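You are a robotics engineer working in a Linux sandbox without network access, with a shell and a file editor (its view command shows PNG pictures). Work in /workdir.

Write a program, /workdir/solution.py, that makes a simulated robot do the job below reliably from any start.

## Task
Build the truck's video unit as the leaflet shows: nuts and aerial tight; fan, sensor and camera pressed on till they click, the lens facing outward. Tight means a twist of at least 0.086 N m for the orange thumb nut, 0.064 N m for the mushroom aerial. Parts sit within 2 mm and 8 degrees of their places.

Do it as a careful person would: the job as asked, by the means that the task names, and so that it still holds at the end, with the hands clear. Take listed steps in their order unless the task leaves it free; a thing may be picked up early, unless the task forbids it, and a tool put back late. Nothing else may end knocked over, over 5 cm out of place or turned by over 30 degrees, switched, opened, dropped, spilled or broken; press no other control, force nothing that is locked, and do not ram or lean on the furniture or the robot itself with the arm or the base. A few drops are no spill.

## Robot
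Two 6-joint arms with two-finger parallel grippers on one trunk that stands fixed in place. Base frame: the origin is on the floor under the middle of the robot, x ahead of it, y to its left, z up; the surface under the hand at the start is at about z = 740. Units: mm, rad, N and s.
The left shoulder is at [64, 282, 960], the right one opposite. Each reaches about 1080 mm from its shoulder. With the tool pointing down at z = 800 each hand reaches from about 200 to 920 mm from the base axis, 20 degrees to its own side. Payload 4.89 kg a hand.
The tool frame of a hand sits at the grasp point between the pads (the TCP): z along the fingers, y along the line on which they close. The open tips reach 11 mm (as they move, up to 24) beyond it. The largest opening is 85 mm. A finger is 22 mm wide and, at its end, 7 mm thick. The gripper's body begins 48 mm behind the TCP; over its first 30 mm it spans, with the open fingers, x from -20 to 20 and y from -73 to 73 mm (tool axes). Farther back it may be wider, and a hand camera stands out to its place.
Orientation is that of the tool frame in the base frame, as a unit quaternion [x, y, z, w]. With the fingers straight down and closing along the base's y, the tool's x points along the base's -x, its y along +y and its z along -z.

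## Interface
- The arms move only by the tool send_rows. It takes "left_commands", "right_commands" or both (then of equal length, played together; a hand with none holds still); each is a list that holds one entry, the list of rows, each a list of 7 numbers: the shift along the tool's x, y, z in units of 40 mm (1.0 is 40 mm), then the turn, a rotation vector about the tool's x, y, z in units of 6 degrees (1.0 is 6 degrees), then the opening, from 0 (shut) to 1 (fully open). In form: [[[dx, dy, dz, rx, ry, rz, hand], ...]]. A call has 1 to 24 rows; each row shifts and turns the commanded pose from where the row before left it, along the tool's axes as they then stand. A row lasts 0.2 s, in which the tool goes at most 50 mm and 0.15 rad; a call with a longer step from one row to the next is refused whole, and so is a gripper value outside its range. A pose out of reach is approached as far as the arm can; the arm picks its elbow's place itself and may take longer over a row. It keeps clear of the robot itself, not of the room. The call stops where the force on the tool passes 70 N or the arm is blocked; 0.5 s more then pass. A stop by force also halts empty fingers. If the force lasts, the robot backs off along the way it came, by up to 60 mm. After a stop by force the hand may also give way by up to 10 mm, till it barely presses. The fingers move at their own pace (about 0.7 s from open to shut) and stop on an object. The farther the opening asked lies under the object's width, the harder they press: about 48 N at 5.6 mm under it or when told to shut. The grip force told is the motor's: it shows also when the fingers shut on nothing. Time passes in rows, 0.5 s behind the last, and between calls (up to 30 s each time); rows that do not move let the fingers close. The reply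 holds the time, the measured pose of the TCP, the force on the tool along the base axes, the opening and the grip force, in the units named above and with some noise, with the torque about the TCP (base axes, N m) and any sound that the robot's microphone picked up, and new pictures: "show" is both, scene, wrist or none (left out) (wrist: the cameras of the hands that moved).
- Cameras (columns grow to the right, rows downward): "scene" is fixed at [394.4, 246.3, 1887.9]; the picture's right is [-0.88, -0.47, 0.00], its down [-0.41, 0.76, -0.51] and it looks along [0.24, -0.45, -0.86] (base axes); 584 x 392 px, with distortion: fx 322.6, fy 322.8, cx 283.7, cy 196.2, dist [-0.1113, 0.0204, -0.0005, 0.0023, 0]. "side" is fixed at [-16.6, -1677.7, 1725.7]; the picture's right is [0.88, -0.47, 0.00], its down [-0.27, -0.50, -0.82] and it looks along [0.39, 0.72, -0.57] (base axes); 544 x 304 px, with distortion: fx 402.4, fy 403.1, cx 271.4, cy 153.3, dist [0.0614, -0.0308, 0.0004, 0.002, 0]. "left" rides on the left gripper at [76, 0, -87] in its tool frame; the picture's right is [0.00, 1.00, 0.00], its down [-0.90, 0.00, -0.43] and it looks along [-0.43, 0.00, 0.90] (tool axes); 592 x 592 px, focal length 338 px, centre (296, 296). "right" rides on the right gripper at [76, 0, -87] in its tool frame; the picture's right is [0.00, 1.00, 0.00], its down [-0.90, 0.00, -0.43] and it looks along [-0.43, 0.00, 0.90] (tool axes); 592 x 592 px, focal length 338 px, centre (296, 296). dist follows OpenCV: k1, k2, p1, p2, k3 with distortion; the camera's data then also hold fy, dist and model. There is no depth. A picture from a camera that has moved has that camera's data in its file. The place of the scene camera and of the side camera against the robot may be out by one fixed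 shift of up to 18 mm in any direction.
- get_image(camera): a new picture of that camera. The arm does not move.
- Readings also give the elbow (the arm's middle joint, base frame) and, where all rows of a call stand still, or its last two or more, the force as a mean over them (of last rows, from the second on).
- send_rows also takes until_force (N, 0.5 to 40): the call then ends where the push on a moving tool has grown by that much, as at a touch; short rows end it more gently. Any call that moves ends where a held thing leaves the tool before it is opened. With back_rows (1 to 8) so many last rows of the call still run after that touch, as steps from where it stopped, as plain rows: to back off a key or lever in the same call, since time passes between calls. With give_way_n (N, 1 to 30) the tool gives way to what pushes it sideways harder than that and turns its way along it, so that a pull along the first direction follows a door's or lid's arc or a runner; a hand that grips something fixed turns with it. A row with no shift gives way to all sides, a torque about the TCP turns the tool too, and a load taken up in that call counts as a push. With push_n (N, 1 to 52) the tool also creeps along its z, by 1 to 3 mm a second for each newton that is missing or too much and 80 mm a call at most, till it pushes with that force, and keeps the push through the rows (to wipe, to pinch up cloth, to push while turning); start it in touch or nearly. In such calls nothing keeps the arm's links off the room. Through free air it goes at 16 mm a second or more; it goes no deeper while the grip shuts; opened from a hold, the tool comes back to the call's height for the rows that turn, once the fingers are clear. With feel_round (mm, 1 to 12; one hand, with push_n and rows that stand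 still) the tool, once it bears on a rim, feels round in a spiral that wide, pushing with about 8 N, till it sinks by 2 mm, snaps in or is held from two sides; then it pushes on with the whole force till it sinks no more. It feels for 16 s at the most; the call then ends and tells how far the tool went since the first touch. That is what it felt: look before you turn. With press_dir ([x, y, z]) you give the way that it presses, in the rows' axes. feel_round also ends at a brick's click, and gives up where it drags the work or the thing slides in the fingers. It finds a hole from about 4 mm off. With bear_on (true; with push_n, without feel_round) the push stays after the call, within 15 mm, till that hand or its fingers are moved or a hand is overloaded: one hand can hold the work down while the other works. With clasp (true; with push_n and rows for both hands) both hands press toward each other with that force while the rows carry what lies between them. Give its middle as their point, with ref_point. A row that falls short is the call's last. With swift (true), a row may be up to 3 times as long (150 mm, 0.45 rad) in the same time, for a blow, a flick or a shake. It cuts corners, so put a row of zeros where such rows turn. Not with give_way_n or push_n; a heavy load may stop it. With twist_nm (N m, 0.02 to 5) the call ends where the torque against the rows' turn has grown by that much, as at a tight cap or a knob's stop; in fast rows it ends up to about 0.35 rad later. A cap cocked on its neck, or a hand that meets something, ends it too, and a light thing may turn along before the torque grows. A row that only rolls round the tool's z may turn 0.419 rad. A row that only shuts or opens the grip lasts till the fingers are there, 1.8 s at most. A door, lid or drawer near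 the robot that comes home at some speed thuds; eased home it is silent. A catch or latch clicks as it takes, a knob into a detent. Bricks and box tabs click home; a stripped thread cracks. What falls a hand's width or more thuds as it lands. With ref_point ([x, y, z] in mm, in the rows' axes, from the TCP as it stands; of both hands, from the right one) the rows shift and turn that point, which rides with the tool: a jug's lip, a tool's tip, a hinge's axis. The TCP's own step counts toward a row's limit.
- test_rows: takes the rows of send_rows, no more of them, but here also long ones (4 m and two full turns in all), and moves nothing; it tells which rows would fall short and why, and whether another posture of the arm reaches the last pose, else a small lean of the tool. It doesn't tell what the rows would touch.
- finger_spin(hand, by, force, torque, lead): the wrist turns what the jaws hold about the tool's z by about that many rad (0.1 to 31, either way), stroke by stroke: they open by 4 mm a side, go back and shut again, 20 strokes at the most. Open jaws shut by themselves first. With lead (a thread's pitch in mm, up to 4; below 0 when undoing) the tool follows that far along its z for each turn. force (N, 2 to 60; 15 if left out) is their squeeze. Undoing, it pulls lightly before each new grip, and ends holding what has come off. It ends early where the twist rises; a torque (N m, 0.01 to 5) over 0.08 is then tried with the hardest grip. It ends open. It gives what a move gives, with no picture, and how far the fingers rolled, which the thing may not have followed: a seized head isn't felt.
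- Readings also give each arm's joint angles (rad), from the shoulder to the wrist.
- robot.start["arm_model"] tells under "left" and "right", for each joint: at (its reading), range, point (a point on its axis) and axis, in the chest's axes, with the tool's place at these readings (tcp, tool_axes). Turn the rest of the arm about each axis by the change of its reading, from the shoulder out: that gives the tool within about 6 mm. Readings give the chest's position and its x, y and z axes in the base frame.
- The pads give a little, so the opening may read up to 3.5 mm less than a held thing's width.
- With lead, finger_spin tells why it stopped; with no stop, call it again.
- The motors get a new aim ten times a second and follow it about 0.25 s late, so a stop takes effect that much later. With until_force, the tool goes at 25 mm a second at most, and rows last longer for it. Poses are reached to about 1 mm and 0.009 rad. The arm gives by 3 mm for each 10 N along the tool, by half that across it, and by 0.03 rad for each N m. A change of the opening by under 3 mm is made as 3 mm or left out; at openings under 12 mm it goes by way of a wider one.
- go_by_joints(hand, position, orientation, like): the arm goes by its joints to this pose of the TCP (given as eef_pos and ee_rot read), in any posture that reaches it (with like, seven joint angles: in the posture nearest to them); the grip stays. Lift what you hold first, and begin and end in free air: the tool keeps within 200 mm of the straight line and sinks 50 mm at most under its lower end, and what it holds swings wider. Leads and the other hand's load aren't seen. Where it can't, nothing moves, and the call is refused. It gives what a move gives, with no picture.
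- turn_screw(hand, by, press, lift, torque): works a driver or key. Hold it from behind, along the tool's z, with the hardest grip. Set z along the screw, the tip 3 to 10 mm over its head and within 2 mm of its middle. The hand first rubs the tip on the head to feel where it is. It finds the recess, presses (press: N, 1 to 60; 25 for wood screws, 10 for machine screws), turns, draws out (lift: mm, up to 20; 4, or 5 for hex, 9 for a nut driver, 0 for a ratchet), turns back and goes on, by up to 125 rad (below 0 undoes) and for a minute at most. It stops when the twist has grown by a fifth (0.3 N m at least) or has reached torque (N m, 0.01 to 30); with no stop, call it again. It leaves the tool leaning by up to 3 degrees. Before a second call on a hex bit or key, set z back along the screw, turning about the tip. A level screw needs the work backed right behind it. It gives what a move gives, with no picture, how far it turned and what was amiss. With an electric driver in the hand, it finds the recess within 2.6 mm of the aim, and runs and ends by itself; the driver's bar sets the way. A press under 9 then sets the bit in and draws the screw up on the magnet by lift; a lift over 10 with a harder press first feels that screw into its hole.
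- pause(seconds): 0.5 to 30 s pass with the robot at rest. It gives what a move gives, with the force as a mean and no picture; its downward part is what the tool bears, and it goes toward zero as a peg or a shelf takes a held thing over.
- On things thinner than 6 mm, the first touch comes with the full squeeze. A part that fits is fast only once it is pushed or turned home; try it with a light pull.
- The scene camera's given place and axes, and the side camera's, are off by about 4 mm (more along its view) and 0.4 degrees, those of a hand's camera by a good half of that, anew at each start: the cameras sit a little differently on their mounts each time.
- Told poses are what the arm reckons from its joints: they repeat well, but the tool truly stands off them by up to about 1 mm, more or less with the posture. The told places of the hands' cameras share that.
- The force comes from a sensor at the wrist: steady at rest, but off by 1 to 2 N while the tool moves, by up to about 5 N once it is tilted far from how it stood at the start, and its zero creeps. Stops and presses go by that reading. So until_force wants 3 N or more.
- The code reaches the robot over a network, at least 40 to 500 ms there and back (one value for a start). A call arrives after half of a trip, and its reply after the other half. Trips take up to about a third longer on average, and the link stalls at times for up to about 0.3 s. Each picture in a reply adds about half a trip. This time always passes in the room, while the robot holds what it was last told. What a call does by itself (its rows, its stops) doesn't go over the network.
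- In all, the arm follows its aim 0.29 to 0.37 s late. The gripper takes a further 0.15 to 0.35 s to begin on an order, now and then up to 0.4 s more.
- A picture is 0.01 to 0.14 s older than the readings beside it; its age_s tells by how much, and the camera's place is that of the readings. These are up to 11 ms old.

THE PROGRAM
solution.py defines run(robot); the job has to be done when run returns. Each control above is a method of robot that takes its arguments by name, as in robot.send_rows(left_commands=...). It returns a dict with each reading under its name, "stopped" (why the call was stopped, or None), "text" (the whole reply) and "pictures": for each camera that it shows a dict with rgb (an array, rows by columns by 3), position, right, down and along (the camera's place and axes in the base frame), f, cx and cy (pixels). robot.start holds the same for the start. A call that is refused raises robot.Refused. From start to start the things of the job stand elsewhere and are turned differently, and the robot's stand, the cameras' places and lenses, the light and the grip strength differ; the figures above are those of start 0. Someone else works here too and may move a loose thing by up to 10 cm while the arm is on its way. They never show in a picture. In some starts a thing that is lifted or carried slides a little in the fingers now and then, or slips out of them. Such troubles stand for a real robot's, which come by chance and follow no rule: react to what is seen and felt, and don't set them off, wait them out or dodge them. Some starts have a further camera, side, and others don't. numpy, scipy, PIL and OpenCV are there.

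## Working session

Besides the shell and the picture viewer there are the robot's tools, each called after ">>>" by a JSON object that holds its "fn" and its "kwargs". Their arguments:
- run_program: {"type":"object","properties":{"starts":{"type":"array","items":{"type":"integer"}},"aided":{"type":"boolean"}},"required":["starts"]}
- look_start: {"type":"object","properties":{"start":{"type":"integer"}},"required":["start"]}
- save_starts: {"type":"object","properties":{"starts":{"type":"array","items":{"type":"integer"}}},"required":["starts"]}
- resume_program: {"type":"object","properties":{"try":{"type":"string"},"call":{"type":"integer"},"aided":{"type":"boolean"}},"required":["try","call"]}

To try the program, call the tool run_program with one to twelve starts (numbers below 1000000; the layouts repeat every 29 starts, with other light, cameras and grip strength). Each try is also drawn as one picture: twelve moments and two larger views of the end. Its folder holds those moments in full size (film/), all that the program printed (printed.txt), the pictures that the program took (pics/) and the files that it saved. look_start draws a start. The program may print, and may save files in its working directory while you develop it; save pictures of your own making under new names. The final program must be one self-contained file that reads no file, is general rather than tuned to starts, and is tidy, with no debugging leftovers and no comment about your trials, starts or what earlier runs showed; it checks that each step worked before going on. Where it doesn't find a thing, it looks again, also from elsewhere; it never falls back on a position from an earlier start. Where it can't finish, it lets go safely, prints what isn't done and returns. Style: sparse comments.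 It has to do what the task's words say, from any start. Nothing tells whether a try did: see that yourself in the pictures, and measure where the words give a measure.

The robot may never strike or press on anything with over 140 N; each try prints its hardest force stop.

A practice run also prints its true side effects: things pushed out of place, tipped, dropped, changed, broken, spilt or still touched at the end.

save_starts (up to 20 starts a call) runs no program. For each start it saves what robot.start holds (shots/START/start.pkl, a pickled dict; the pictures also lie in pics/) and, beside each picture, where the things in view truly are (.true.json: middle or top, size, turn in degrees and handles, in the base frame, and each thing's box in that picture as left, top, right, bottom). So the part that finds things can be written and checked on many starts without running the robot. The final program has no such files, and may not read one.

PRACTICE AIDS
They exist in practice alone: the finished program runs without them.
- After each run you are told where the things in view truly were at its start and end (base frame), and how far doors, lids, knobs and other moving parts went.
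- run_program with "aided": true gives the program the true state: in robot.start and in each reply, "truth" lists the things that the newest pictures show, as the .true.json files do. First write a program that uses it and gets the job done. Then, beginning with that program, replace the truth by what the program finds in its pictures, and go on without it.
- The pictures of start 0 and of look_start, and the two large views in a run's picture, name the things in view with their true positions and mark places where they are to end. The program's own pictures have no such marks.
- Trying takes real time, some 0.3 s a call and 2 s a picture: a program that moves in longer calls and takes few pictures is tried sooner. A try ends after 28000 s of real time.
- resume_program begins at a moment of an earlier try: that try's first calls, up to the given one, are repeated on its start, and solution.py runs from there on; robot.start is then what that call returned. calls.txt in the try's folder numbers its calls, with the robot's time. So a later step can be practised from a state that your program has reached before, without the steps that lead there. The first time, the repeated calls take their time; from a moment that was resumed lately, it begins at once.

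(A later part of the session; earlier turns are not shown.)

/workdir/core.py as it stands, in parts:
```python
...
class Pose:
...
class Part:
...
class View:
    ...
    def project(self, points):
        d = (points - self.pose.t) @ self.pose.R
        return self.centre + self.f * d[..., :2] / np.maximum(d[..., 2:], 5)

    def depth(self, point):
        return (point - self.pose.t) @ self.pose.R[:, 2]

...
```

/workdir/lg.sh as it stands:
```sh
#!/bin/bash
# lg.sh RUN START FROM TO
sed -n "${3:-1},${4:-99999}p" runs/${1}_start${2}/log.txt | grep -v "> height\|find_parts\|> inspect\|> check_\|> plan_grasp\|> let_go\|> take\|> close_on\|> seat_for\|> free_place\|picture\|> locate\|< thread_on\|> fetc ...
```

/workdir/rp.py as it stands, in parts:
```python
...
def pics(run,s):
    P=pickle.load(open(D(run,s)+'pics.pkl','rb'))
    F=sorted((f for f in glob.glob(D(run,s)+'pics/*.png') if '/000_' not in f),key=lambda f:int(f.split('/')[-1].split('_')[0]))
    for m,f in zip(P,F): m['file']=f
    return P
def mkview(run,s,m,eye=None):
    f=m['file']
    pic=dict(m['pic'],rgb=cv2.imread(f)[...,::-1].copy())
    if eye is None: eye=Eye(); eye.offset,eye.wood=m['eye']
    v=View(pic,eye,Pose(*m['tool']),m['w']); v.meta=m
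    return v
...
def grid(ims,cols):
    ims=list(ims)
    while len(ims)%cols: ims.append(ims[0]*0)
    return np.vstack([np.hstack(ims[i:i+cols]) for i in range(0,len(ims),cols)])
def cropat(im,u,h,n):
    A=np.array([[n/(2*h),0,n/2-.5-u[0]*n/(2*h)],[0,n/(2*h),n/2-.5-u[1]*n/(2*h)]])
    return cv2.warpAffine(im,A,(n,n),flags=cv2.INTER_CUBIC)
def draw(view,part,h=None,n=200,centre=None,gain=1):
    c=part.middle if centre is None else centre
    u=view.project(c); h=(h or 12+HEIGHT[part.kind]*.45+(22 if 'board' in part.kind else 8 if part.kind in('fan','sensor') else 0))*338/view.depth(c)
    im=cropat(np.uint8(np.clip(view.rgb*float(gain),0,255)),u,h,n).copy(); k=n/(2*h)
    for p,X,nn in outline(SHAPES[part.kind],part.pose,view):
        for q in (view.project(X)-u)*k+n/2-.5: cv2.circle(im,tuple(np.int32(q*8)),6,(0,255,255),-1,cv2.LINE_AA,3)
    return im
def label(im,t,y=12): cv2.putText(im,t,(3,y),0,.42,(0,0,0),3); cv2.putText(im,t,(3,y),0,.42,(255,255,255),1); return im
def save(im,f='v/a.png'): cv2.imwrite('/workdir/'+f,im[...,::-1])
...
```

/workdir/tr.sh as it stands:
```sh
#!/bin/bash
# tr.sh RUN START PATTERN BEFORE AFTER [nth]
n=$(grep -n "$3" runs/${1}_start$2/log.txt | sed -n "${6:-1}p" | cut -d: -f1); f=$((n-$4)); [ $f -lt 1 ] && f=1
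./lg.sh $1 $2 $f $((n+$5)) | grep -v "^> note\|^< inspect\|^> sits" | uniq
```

```bash
cd /workdir; python summ.py 012 | sed -E 's/ r17 r16 r2 r0[ r0]*//g' | cut -c1-640; grep -h "^TQ" runs/012_start{3,6,7}/log.txt | cut -c1-170; cat runs/012_start*/log.txt | grep -c crack
```

```text
012_start3 0:^1.3 | 1:^38.0 push -0.2 | 2:^2.0 | 3:^1.4 | 4:^10.2 | 5:^11.5 | 6:^11.7 | 7:^11.8 | 8:^11.8 | 9:^25.9 | 10:sl ^31.7 r17 r16 r1 r0 | 11:sl ^32.8 n n| 12:^39.9 press [snap 30] | 13:!the fingers met something over the camera! aside ^0.9 press [snap 30] | 14:^1.2 [snap 15] | 15:sl ^8.8 r15 r0 r0 r0 r0 r0 r0 r0
012_start6 0:^-0.2 | 1:^-0.2 | 2:sl ^9.3 | 3:sl ^10.6 | 4:^10.4 | 5:^29.1 push 11.5 | 6:^29.0 push 27.3 | 7:^25.0 push 23.9 | 8:SEARCH SEARCH ^11.5 | 9:^26.1 | 10:sl ^31.8| 11:aside sl ^30.0 n n| 12:^39.9 press [snap 52] | 13:^0.8 press [snap 30] | 14:^1.9 press [snap 30] | 15:sl ^7.8 r15 r0 r0 r0 r0 r0 r0 r0
012_start7 0:^-0.2 | 1:^-0.2 | 2:^1.1 | 3:^0.8 | 4:^10.3 | 5:^11.6 | 6:^11.8 | 7:^12.0 | 8:^11.8 | 9:^26.2 | 10:sl ^32.4| 11:!the hand met something near the nut! aside sl ^32.7| 12:^38.7 press [snap 30] | 13:^1.3 press [snap 52] | 14:^1.6 [snap] | 15:sl ^9.2 r15 r0 r0 r0 r0 r0 r0 r0
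012_start12 0:!the fingers did not get the grommet! ^37.7 push 30.8 | 1:^32.2 push 31.3 | 2:^26.0 push 25.3 | 3:sl ^9.9 | 4:^10.6 | 5:^28.7 push 11.5 | 6:^11.8 | 7:^11.7 | 8:sl ^12.6 | 9:^26.3 | 10:sl ^32.1| 11:aside aside aside aside !the nut could not be taken the right way up! aside aside aside aside !the nut could not be taken the right way up! aside aside aside aside !the nut could not be taken the right way up! aside aside aside aside !the nut could not be taken the right way up! aside aside aside aside !the nut could not be taken the right way up! aside aside aside aside !the nut could not be taken the right way up! aside asi
012_start16 0:^-0.0 | 1:^-0.3 | 2:^25.9 push 25.1 | 3:^25.4 push 24.9 | 4:aside ^9.6 | 5:^11.5 | 6:^12.1 | 7:^12.1 | 8:sl ^12.4 | 9:^26.1 | 10:sl ^30.4 r17 r16 r1 r0 | 11:sl ^31.3| 12:^41.2 press [snap 52] | 13:aside ^7.9 push 7.8 FEEL 8.0 ^8.4 push 8.3 FEEL 8.4 ^8.0 push 7.9 FEEL 7.9 aside !the camera did not go onto its pin! ^8.0 push 7.9 FEEL 8.0 ^8.0 push 7.9 FEEL 8.2 ^8.0 push 7.8 FEEL 7.8 aside !the camera did not go onto its pin! ^7.8 push 7.7 FEEL 7.3 ^7.6 push 7.5 FEEL 7.7 ^8.3 push 8.2 FEEL 5.4 aside !the camera did not go onto its pin! ^FMA 7.9 push 7.8 FEEL 7.8 ^7.9 push 7.8 FEEL 7.8 ^7.8 push 7.6 FEEL 7.7 aside !the cam
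012_start19 0:^-0.0 | 1:^!the part slipped out of the fingers! ^-0.4 | 2:^-0.1 | 3:^1.0 | 4:^10.0 | 5:^11.3 | 6:^11.9 | 7:^11.5 | 8:^11.6 | 9:^26.3 | 10:sl ^31.0 r17 r16 r1 r0 | 11:sl ^31.1 n n| 12:^40.0 n press [snap 30] | 13:^1.1 press [snap 30] | 14:^4.8 push -0.6 press [snap 30] | 15:sl ^6.6 r15 r0 r0 r0 r0 r0 r0 r0
012_start20 0:^-0.0 | 1:^-0.3 | 2:^1.8 | 3:^0.9 | 4:^9.9 | 5:^11.8 | 6:!the fingers did not get the standoff! ^38.4 push 27.3 | 7:!the hand met something near the standoff! ^11.9 | 8:!the fingers met something over the standoff! sl ^11.9 | 9:^26.4 | 10:sl ^29.9| 11:sl ^32.6| 12:^42.2 press [snap 30] | 13:!there is no way to take the camera! !there is no way to take the camera! !there is no way to take the camera! !there is no way to take the camera! !there is no way to take the camera! !there is no way to take the camera! !there is no way to take the camera!
012_start25 0:^27.0 push -0.4 | 1:^2.3 | 2:!the fingers did not get the grommet! ^1.6 | 3:^31.1 push -0.6 | 4:^9.2 | 5:^11.8 | 6:aside !the part slipped out of the fingers! ^12.0 n n n n n n | 7:^11.8 | 8:SEARCH ^11.7 | 9:^25.7 | 10:sl ^31.5| 11:aside sl ^30.4| 12:^39.9 press [snap 52] | 13:^1.1 press [snap 30] | 14:^0.9 press [snap 30] | 15:sl ^14.2 push 9.0 r15 r0 r0 r0 r0 r0 r0 r0
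TQ before nut [([735.0, 35.0, 789.0], -106.0)]
TQ nut 1.5 ['fingers rolled: 0.017', 'stopped: the twist at the wris'] [([735.0, 35.0, 789.0], -108.0)]
TQ nut 1.9 ['fingers rolled: 0.017', 'stopped: the twist at the wris'] [([735.0, 35.0, 789.0], -112.0)]
TQ nut 2.4 ['fingers rolled: 0.017', 'stopped: the twist at the wris'] [([735.0, 35.0, 789.0], -122.0)]
TQ before aerial [([733.0, -6.0, 789.0], 179.0)]
TQ aerial 1.5 ['fingers rolled: 0.017', 'stopped: the twist at the wris'] [([732.0, -6.0, 789.0], 179.0)]
TQ aerial 1.9 ['fingers rolled: 0.017', 'stopped: the twist at the wris'] [([732.0, -6.0, 789.0], 178.0)]
TQ aerial 2.4 ['fingers rolled: 0.017', 'stopped: the twist at the wris'] [([732.0, -6.0, 789.0], 177.0)]
TQ before nut [([637.0, 37.0, 789.0], -132.0)]
TQ nut 1.5 ['fingers rolled: 0.017', 'stopped: the twist at the wris'] [([637.0, 37.0, 789.0], -133.0)]
TQ nut 1.9 ['fingers rolled: 0.0', 'stopped: the twist at the wris'] [([637.0, 37.0, 789.0], -138.0)]
TQ nut 2.4 ['fingers rolled: 0.017', 'stopped: the twist at the wris'] [([637.0, 37.0, 789.0], -144.0)]
TQ before aerial [([636.0, -5.0, 789.0], 75.0)]
TQ aerial 1.5 ['fingers rolled: 0.0', 'stopped: the twist at the wris'] [([637.0, -4.0, 789.0], 75.0)]
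TQ aerial 1.9 ['fingers rolled: 0.105', 'stopped: the twist at the wris'] [([636.0, -4.0, 789.0], 75.0)]
TQ aerial 2.4 ['fingers rolled: 0.017', 'stopped: the twist at the wris'] [([636.0, -4.0, 789.0], 75.0)]
TQ before nut [([583.0, 36.0, 789.0], 98.0)]
TQ nut 1.5 ['fingers rolled: 0.0', 'stopped: the twist at the wris'] [([583.0, 36.0, 789.0], 93.0)]
TQ nut 1.9 ['fingers rolled: 0.017', 'stopped: the twist at the wris'] [([583.0, 36.0, 789.0], 87.0)]
TQ nut 2.4 ['fingers rolled: 0.0', 'stopped: the twist at the wris'] [([583.0, 36.0, 789.0], 83.0)]
TQ before aerial [([580.0, -4.0, 789.0], 66.0)]
TQ aerial 1.5 ['fingers rolled: 0.017', 'stopped: the twist at the wris'] [([580.0, -4.0, 789.0], 66.0)]
TQ aerial 1.9 ['fingers rolled: 0.105', 'stopped: the twist at the wris'] [([580.0, -4.0, 789.0], 68.0)]
TQ aerial 2.4 ['fingers rolled: 0.017', 'stopped: the twist at the wris'] [([580.0, -4.0, 789.0], 67.0)]
0
```

```bash
cd /workdir; export W=190; ./tr.sh 012 12 "step 11" 0 95
```

```text
CHECKPOINT call 421 step 11 t729 cpu 17
> install [11]
#422 t730.0 left=1 -> [745.6, 73.7, 831.3] F[-0.4, 0.3, -0.7] w24.4 
#423 t732.1 left=6 -> [936.6, 242.7, 844.8] F[-0.2, 0.6, -0.4] w85.3 
#426 t734.6 left=2 -> [868.6, 212.4, 845.2] F[0.2, 0.5, -0.3] w85.3 
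< note [<fan 841.2 179.0 750.6 ax[0. 0. 1.] s0.33 low745.1>, <nut 869.9 241.2 753.1 ax[ 0.97 -0.24 0. ] s0.38 low745.1>]
< locate <nut 869.9 241.2 753.1 ax[ 0.97 -0.24 0. ] s0.38 low745.1> truth [869.0, 241.0, 754.0] tilt 91 yaw 72.0
< plan_grasp G(P(871.5 239.3 771.8|z[ 0.02 0.07 -1. ] h166) w16 cost6.7 risk0.0)
#429 t738.4 left=3 -> [871.3, 240.2, 835.0] F[0.1, 0.2, -0.2] w23.2 
#430 t739.5 left=1 -> [871.3, 240.0, 791.9] F[-0.1, 0.3, 0.0] w23.2 
#431 t740.5 left=1 -> [871.3, 239.8, 791.6] F[-0.3, -0.1, -0.1] w23.2 
#432 t742.7 left=7 until_force=4 -> [871.7, 239.3, 771.9] F[0.0, 0.0, 0.1] w23.2 
#433 t744.2 left=1 -> [871.7, 239.4, 772.0] F[0.0, 0.2, 0.2] w15.7 
< close_on <nut 2.1 0.0 19.0 ax[-1. -0. -0.] s0.00 low10.9>
> put_aside []
< free_place P(813.9 233.8 753.1|z[ 1. -0. 0.] h-79)
> set_down [P(813.9 233.8 753.1|z[ 1. -0. 0.] h-79)]
#434 t745.7 left=3 -> [871.8, 239.1, 835.2] F[-0.4, 0.2, -0.8] w15.7 
#435 t747.0 left=3 -> [825.2, 234.1, 834.6] F[0.0, 0.4, -0.7] w15.7 
< check_hold <nut 2.3 -0.5 18.7 ax[-0.97 -0. 0.23] s0.39 low9.3>
#438 t749.7 left=3 -> [821.9, 234.8, 784.6] F[0.5, 1.0, 0.2] w15.7 
#439 t751.6 left=7 until_force=3 -> [821.9, 234.7, 773.7] F[0.6, 0.8, 1.0] w15.7 stopped in row 6: TOUCH
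#440 t753.3 left=1 -> [821.9, 234.7, 773.7] F[0.3, 0.9, 0.7] w23.2 
< set_down <nut 824.0 234.2 753.1 ax[1. 0. 0.] s1.00 low745.1>
#441 t754.6 left=3 -> [821.6, 234.5, 833.4] F[0.9, 0.9, 0.0] w23.2 
#442 t756.4 left=2 -> [891.8, 234.6, 845.4] F[-0.3, 0.1, -0.3] w85.3 
#445 t759.0 left=2 -> [823.7, 204.1, 845.6] F[-0.1, 0.0, 0.2] w85.3 
< note [<fan 841.3 178.4 750.0 ax[ 0.1 -0.11 0.99] s0.26 low742.2>, <nut 826.2 230.4 753.1 ax[ 1. -0.02 0. ] s0.40 low745.1>]
< locate <nut 826.2 230.4 753.1 ax[ 1. -0.02 0. ] s0.40 low745.1> truth [826.0, 230.0, 754.0] tilt 90 yaw -91.0
< plan_grasp G(P(828.2 231.9 771.8|z[-0. -0.08 -1. ] h179) w16 cost6.6 risk0.0)
#448 t762.5 left=1 -> [827.7, 231.6, 835.4] F[-0.4, 0.1, -0.3] w22.9 
#449 t763.5 left=1 -> [827.7, 231.7, 792.4] F[-0.3, 0.1, -0.4] w22.9 
#450 t765.6 left=7 until_force=4 -> [827.6, 231.9, 772.6] F[0.1, 0.6, -0.3] w22.9 
#451 t767.2 left=1 -> [827.6, 232.0, 772.6] F[0.1, 0.6, -0.3] w15.1 
< close_on <nut 1.3 -0.0 19.6 ax[-1. 0. -0.] s0.00 low11.6>
> put_aside []
< free_place P(783.9 218.9 753.1|z[1. 0. 0.] h90)
> set_down [P(783.9 218.9 753.1|z[1. 0. 0.] h90)]
#452 t768.5 left=3 -> [827.7, 232.0, 835.0] F[-0.2, 0.3, -0.6] w15.1 
#453 t769.5 left=1 -> [794.5, 218.9, 834.3] F[-0.2, 0.3, -0.3] w15.1 
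< check_hold <nut 1.3 -0.4 19.3 ax[-0.98 -0. 0.21] s0.51 low10.1>
#456 t772.2 left=3 -> [790.5, 218.7, 785.2] F[0.3, 1.0, 0.5] w15.1 
#457 t774.2 left=7 until_force=3 -> [790.7, 219.5, 773.2] F[0.6, 0.3, 1.0] w15.1 stopped in row 6: TOUCH
#458 t776.0 left=1 -> [790.7, 219.6, 773.2] F[0.5, 0.6, 0.4] w23.2 
< set_down <nut 793.3 219.1 753.1 ax[ 1. 0. -0.] s1.00 low745.0>
#459 t777.3 left=3 -> [790.5, 219.3, 833.0] F[0.1, 1.1, 0.1] w23.2 
#460 t779.1 left=2 -> [860.8, 218.8, 845.9] F[-0.1, 0.3, -0.4] w85.3 
#463 t781.6 left=2 -> [792.6, 188.4, 845.2] F[0.0, 0.1, -0.4] w85.3 
< note [<fan 842.1 178.5 749.4 ax[ 0.08 -0.12 0.99] s0.28 low741.6>, <nut 795.2 219.0 753.1 ax[ 1. -0.01 0. ] s0.39 low745.1>]
< locate <nut 795.2 219.0 753.1 ax[ 1. -0.01 0. ] s0.39 low745.1> truth [794.0, 219.0, 754.0] tilt 90 yaw -90.0
< plan_grasp G(P(797.2 219.9 771.3|z[-0. -0.05 -1. ] h180) w16 cost6.3 risk0.0)
#466 t785.1 left=1 -> [796.9, 219.5, 833.9] F[-0.2, 0.0, -0.4] w23.2 
#467 t786.1 left=1 -> [796.7, 219.1, 791.9] F[0.2, 0.3, 0.1] w23.2 
#468 t787.0 left=1 -> [797.7, 220.4, 790.7] F[0.1, 0.2, -0.1] w23.2 
#469 t788.0 left=1 -> [797.2, 219.6, 791.8] F[0.1, 0.0, -0.1] w23.2 
#470 t790.1 left=7 until_force=4 -> [797.0, 219.9, 772.0] F[-0.2, 0.2, 0.1] w23.2 
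#471 t791.6 left=1 -> [797.0, 219.9, 772.1] F[0.0, -0.1, 0.1] w15.7 
< close_on <nut 1.8 0.0 19.1 ax[-1. -0. 0.] s0.00 low11.0>
> put_aside []
< free_place P(768.8 203.9 753.1|z[ 1. -0. -0.] h90)
> set_down [P(768.8 203.9 753.1|z[ 1. -0. -0.] h90)]
```

```bash
cd /workdir; export W=190; ./tr.sh 012 16 "step 13" 0 75 | grep -v "^#.*w[0-9.]* $"; echo;  ./tr.sh 012 20 "step 13" 0 40 | grep -v "^#.*w[0-9.]* $"; echo; ./tr.sh 012 3 "step 13" 0 75 | grep -v "^#.*w[0-9.]* $"
cat > t.py <<'E'
from rp import *
ims=[]
for s,N in((16,6),(20,2),(3,4)):
    P=[m for m in pics('012',s) if len(m['placed'])==13 and 'install' in m['ctx']][:N]
    for m in P:
        v=mkview('012',s,m); T=[t for t in m['truth'] if 'camera' in t['name']]
        if m['held']: im=draw(v,Part('camera',v.tool*Pose(*m['held'][1:])),n=360,h=42)
        else: im=cropat(v.rgb,v.project(np.array(T[0]['centre'])),42*338/v.depth(np.array(T[0]['centre'])),360)
        ims.append(label(im.copy(),'%d #%d %s %s'%(s,m['n'],m['ctx'][-1],T and (T[0]['centre'],T[0]['tilt'],T[0]['yaw']))))
save(grid(ims,4))
E
python t.py
```

```text
CHECKPOINT call 547 step 13 t1176 cpu 22
> install [13]
< note [<camera 750.6 318.7 753.2 ax[-0.02 -1. 0. ] s0.21 low742.2>]
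< locate <camera 750.6 318.7 753.2 ax[-0.02 -1. 0. ] s0.21 low742.2> truth [749.0, 316.0, 761.0] tilt 47 yaw 90.0
< plan_grasp G(P(749.1 310.3 768.6|z[ 0.08 0.61 -0.79] h93) w24 cost20.4 risk0.0)
< close_on <camera -4.5 -0.0 18.3 ax[-0.79 0. -0.61] s0.00 low-3.7>
> put_aside []
< free_place P(749.6 254.5 746.1|z[0. 0. 1.] h30)
> set_down [P(749.6 254.5 746.1|z[0. 0. 1.] h30)]
< check_hold <camera -4.2 0.9 17.9 ax[-0.89 -0. -0.46] s0.23 low-4.4>
#565 t1209.5 left=7 until_force=3 -> [734.9, 245.7, 777.4] F[0.0, 0.3, 3.7] w24.1 stopped in row 3: TOUCH
< set_down <camera 749.8 255.4 760.1 ax[0.01 0.01 1. ] s1.00 low745.9>
< note [<camera 743.3 254.0 760.1 ax[-0. -0. 1.] s0.36 low746.1>]
< locate <camera 743.3 254.0 760.1 ax[-0. -0. 1.] s0.36 low746.1> truth [739.0, 250.0, 760.0] tilt 180 yaw 32.0
< plan_grasp G(P(743.3 254.0 776.0|z[-0. 0. -1.] h-148) w24 cost0.5 risk0.0)
< close_on <camera 0.6 -0.0 16.4 ax[-0.01 0. -1. ] s0.00 low2.4>
> thread_on [Step('camera', -58, 0, 0, 1.3, 5, 8)]
< seat_for [P(-58.0 0.0 1.3|z[0. 0. 1.] h0), 0]
< check_hold <camera 2.2 0.2 16.4 ax[-0.05 -0. -1. ] s0.22 low1.9>
< check_mount P(764.5 59.5 751.1|z[0. 0. 1.] h-90) yaw -90.10 True
#585 t1242.4 left=6 until_force=8 -> [764.6, 116.3, 789.5] F[0.0, 0.0, 0.1] w24.1 stopped in row 6: TOUCH
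< height 7.89
#586 t1244.5 left=6 push_n=12 -> [764.7, 116.2, 789.4] F[-3.6, 0.8, 12.2] w24.1 T[0.04, 0.02, 0.06] 

CHECKPOINT call 553 step 13 t1108 cpu 23
> install [13]
< note [<camera 672.3 313.3 758.2 ax[-0. 0.35 0.94] s0.40 low739.6>, <camera 672.0 315.0 755.4 ax[-0.21 0.26 0.94] s0.18 low738.7>]
< locate <camera 672.3 313.3 758.2 ax[-0. 0.35 0.94] s0.40 low739.6> truth [676.0, 315.0, 758.0] tilt 20 yaw -147.0
!!! TROUBLE there is no way to take the camera
> recover []
CHECKPOINT call 563 step 13 t1125 cpu 26
> install [13]
< note [<camera 672.2 313.4 758.2 ax[0. 0.34 0.94] s0.42 low739.7>, <camera 672.2 314.1 755.6 ax[-0.18 0.28 0.94] s0.21 low738.7>]
< locate <camera 672.2 314.1 755.6 ax[-0.18 0.28 0.94] s0.21 low738.7> truth [676.0, 315.0, 758.0] tilt 20 yaw -147.0
!!! TROUBLE there is no way to take the camera
> recover []
CHECKPOINT call 570 step 13 t1133 cpu 27
> install [13]

CHECKPOINT call 504 step 13 t969 cpu 21
> install [13]
< note [<camera 596.1 165.5 759.0 ax[-0.33 -0. 0.94] s0.41 low740.7>]
< locate <camera 596.1 165.5 759.0 ax[-0.33 -0. 0.94] s0.41 low740.7> truth [593.0, 169.0, 758.0] tilt 20 yaw -63.0
< plan_grasp G(P(590.8 165.5 774.0|z[ 0.33 0. -0.94] h118) w24 cost3.3 risk0.0)
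#515 t982.0 left=14 until_force=4 -> [590.9, 165.1, 796.4] F[-0.8, -1.3, -0.6] w30.7 stopped in row 8: TOUCH
!!! TROUBLE the fingers met something over the camera
> recover []
CHECKPOINT call 516 step 13 t983 cpu 21
> install [13]
< note [<camera 595.8 165.4 758.7 ax[-0.33 0. 0.95] s0.40 low740.5>]
< locate <camera 595.8 165.4 758.7 ax[-0.33 0. 0.95] s0.40 low740.5> truth [593.0, 169.0, 758.0] tilt 20 yaw -62.0
< plan_grasp G(P(588.3 169.7 773.6|z[ 0.32 -0.01 -0.95] h-149) w29.5 cost8.7 risk0.0)
< close_on <camera -0.0 -4.8 16.2 ax[ 0.01 0. -1. ] s0.00 low2.1>
> put_aside []
< free_place P(686.1 185.6 746.5|z[-0. -0. 1.] h-60)
> set_down [P(686.1 185.6 746.5|z[-0. -0. 1.] h-60)]
< check_hold <camera -0.6 -4.2 16.3 ax[ 0.01 -0. -1. ] s0.37 low2.1>
#532 t1004.4 left=7 until_force=3 -> [683.5, 190.1, 776.6] F[0.4, -0.5, -0.4] w29.9 stopped in row 7: TOUCH
< set_down <camera 685.9 186.6 760.5 ax[0. 0. 1.] s1.00 low746.4>
< note [<camera 686.1 185.7 760.5 ax[-0. -0. 1.] s0.41 low746.5>]
< locate <camera 686.1 185.7 760.5 ax[-0. -0. 1.] s0.41 low746.5> truth [683.0, 189.0, 760.0] tilt 0 yaw -61.0
< plan_grasp G(P(686.1 185.7 776.4|z[ 0. 0. -1.] h119) w24 cost0.9 risk0.0)
```

View /workdir/v/a.png

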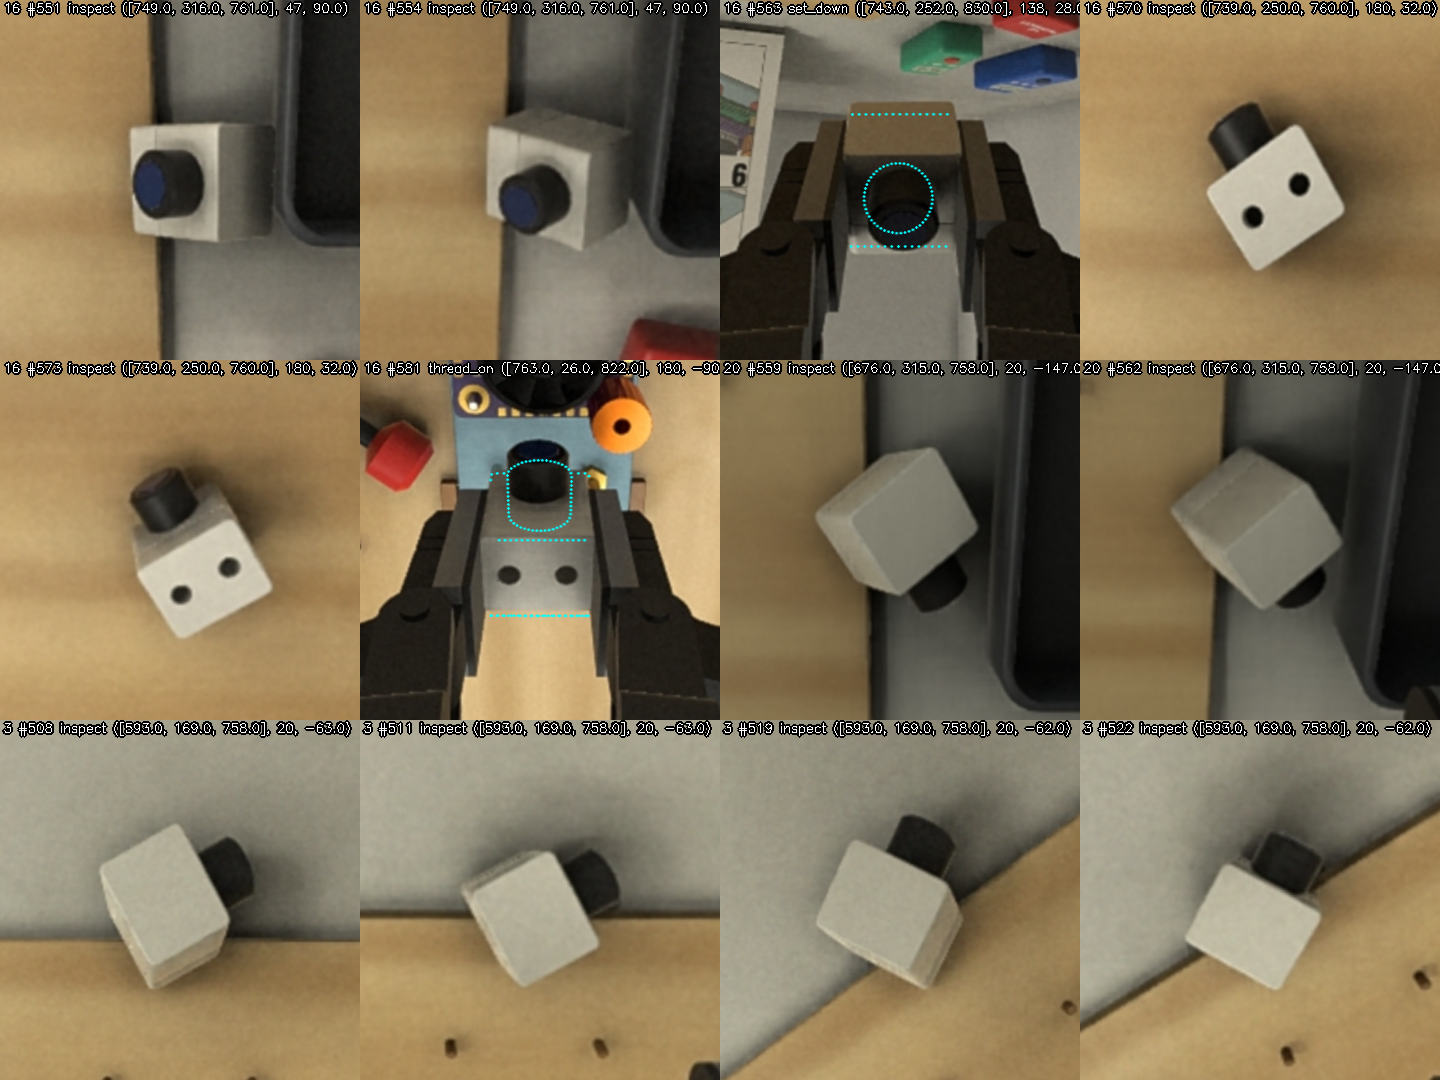

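```bash
cd /workdir && wc -l p1_vision.py p2_arm.py p3_job.py dev.py rp.py && cat build.sh
```

```text
  585 p1_vision.py
  296 p2_arm.py
  557 p3_job.py
  115 dev.py
   48 rp.py
 1601 total
#!/bin/bash
# [CAP=s] [EXTRA=file] build.sh [STOP] [RESUME]   |  build.sh final
cd /workdir
cat p1_vision.py p2_arm.py p3_job.py > core.py
if [ "$1" = final ]; then cp core.py solution.py; exit; fi
{ cat core.py; echo "STOP=${1:-99}; RESUME='${2}'; CAP=${CAP:-2200}"; [ -n "$EXTRA" ] && cat $EXTRA; cat dev.py; } > solution.py
python -c "import ast;ast.parse(open('solution.py').read())"
```

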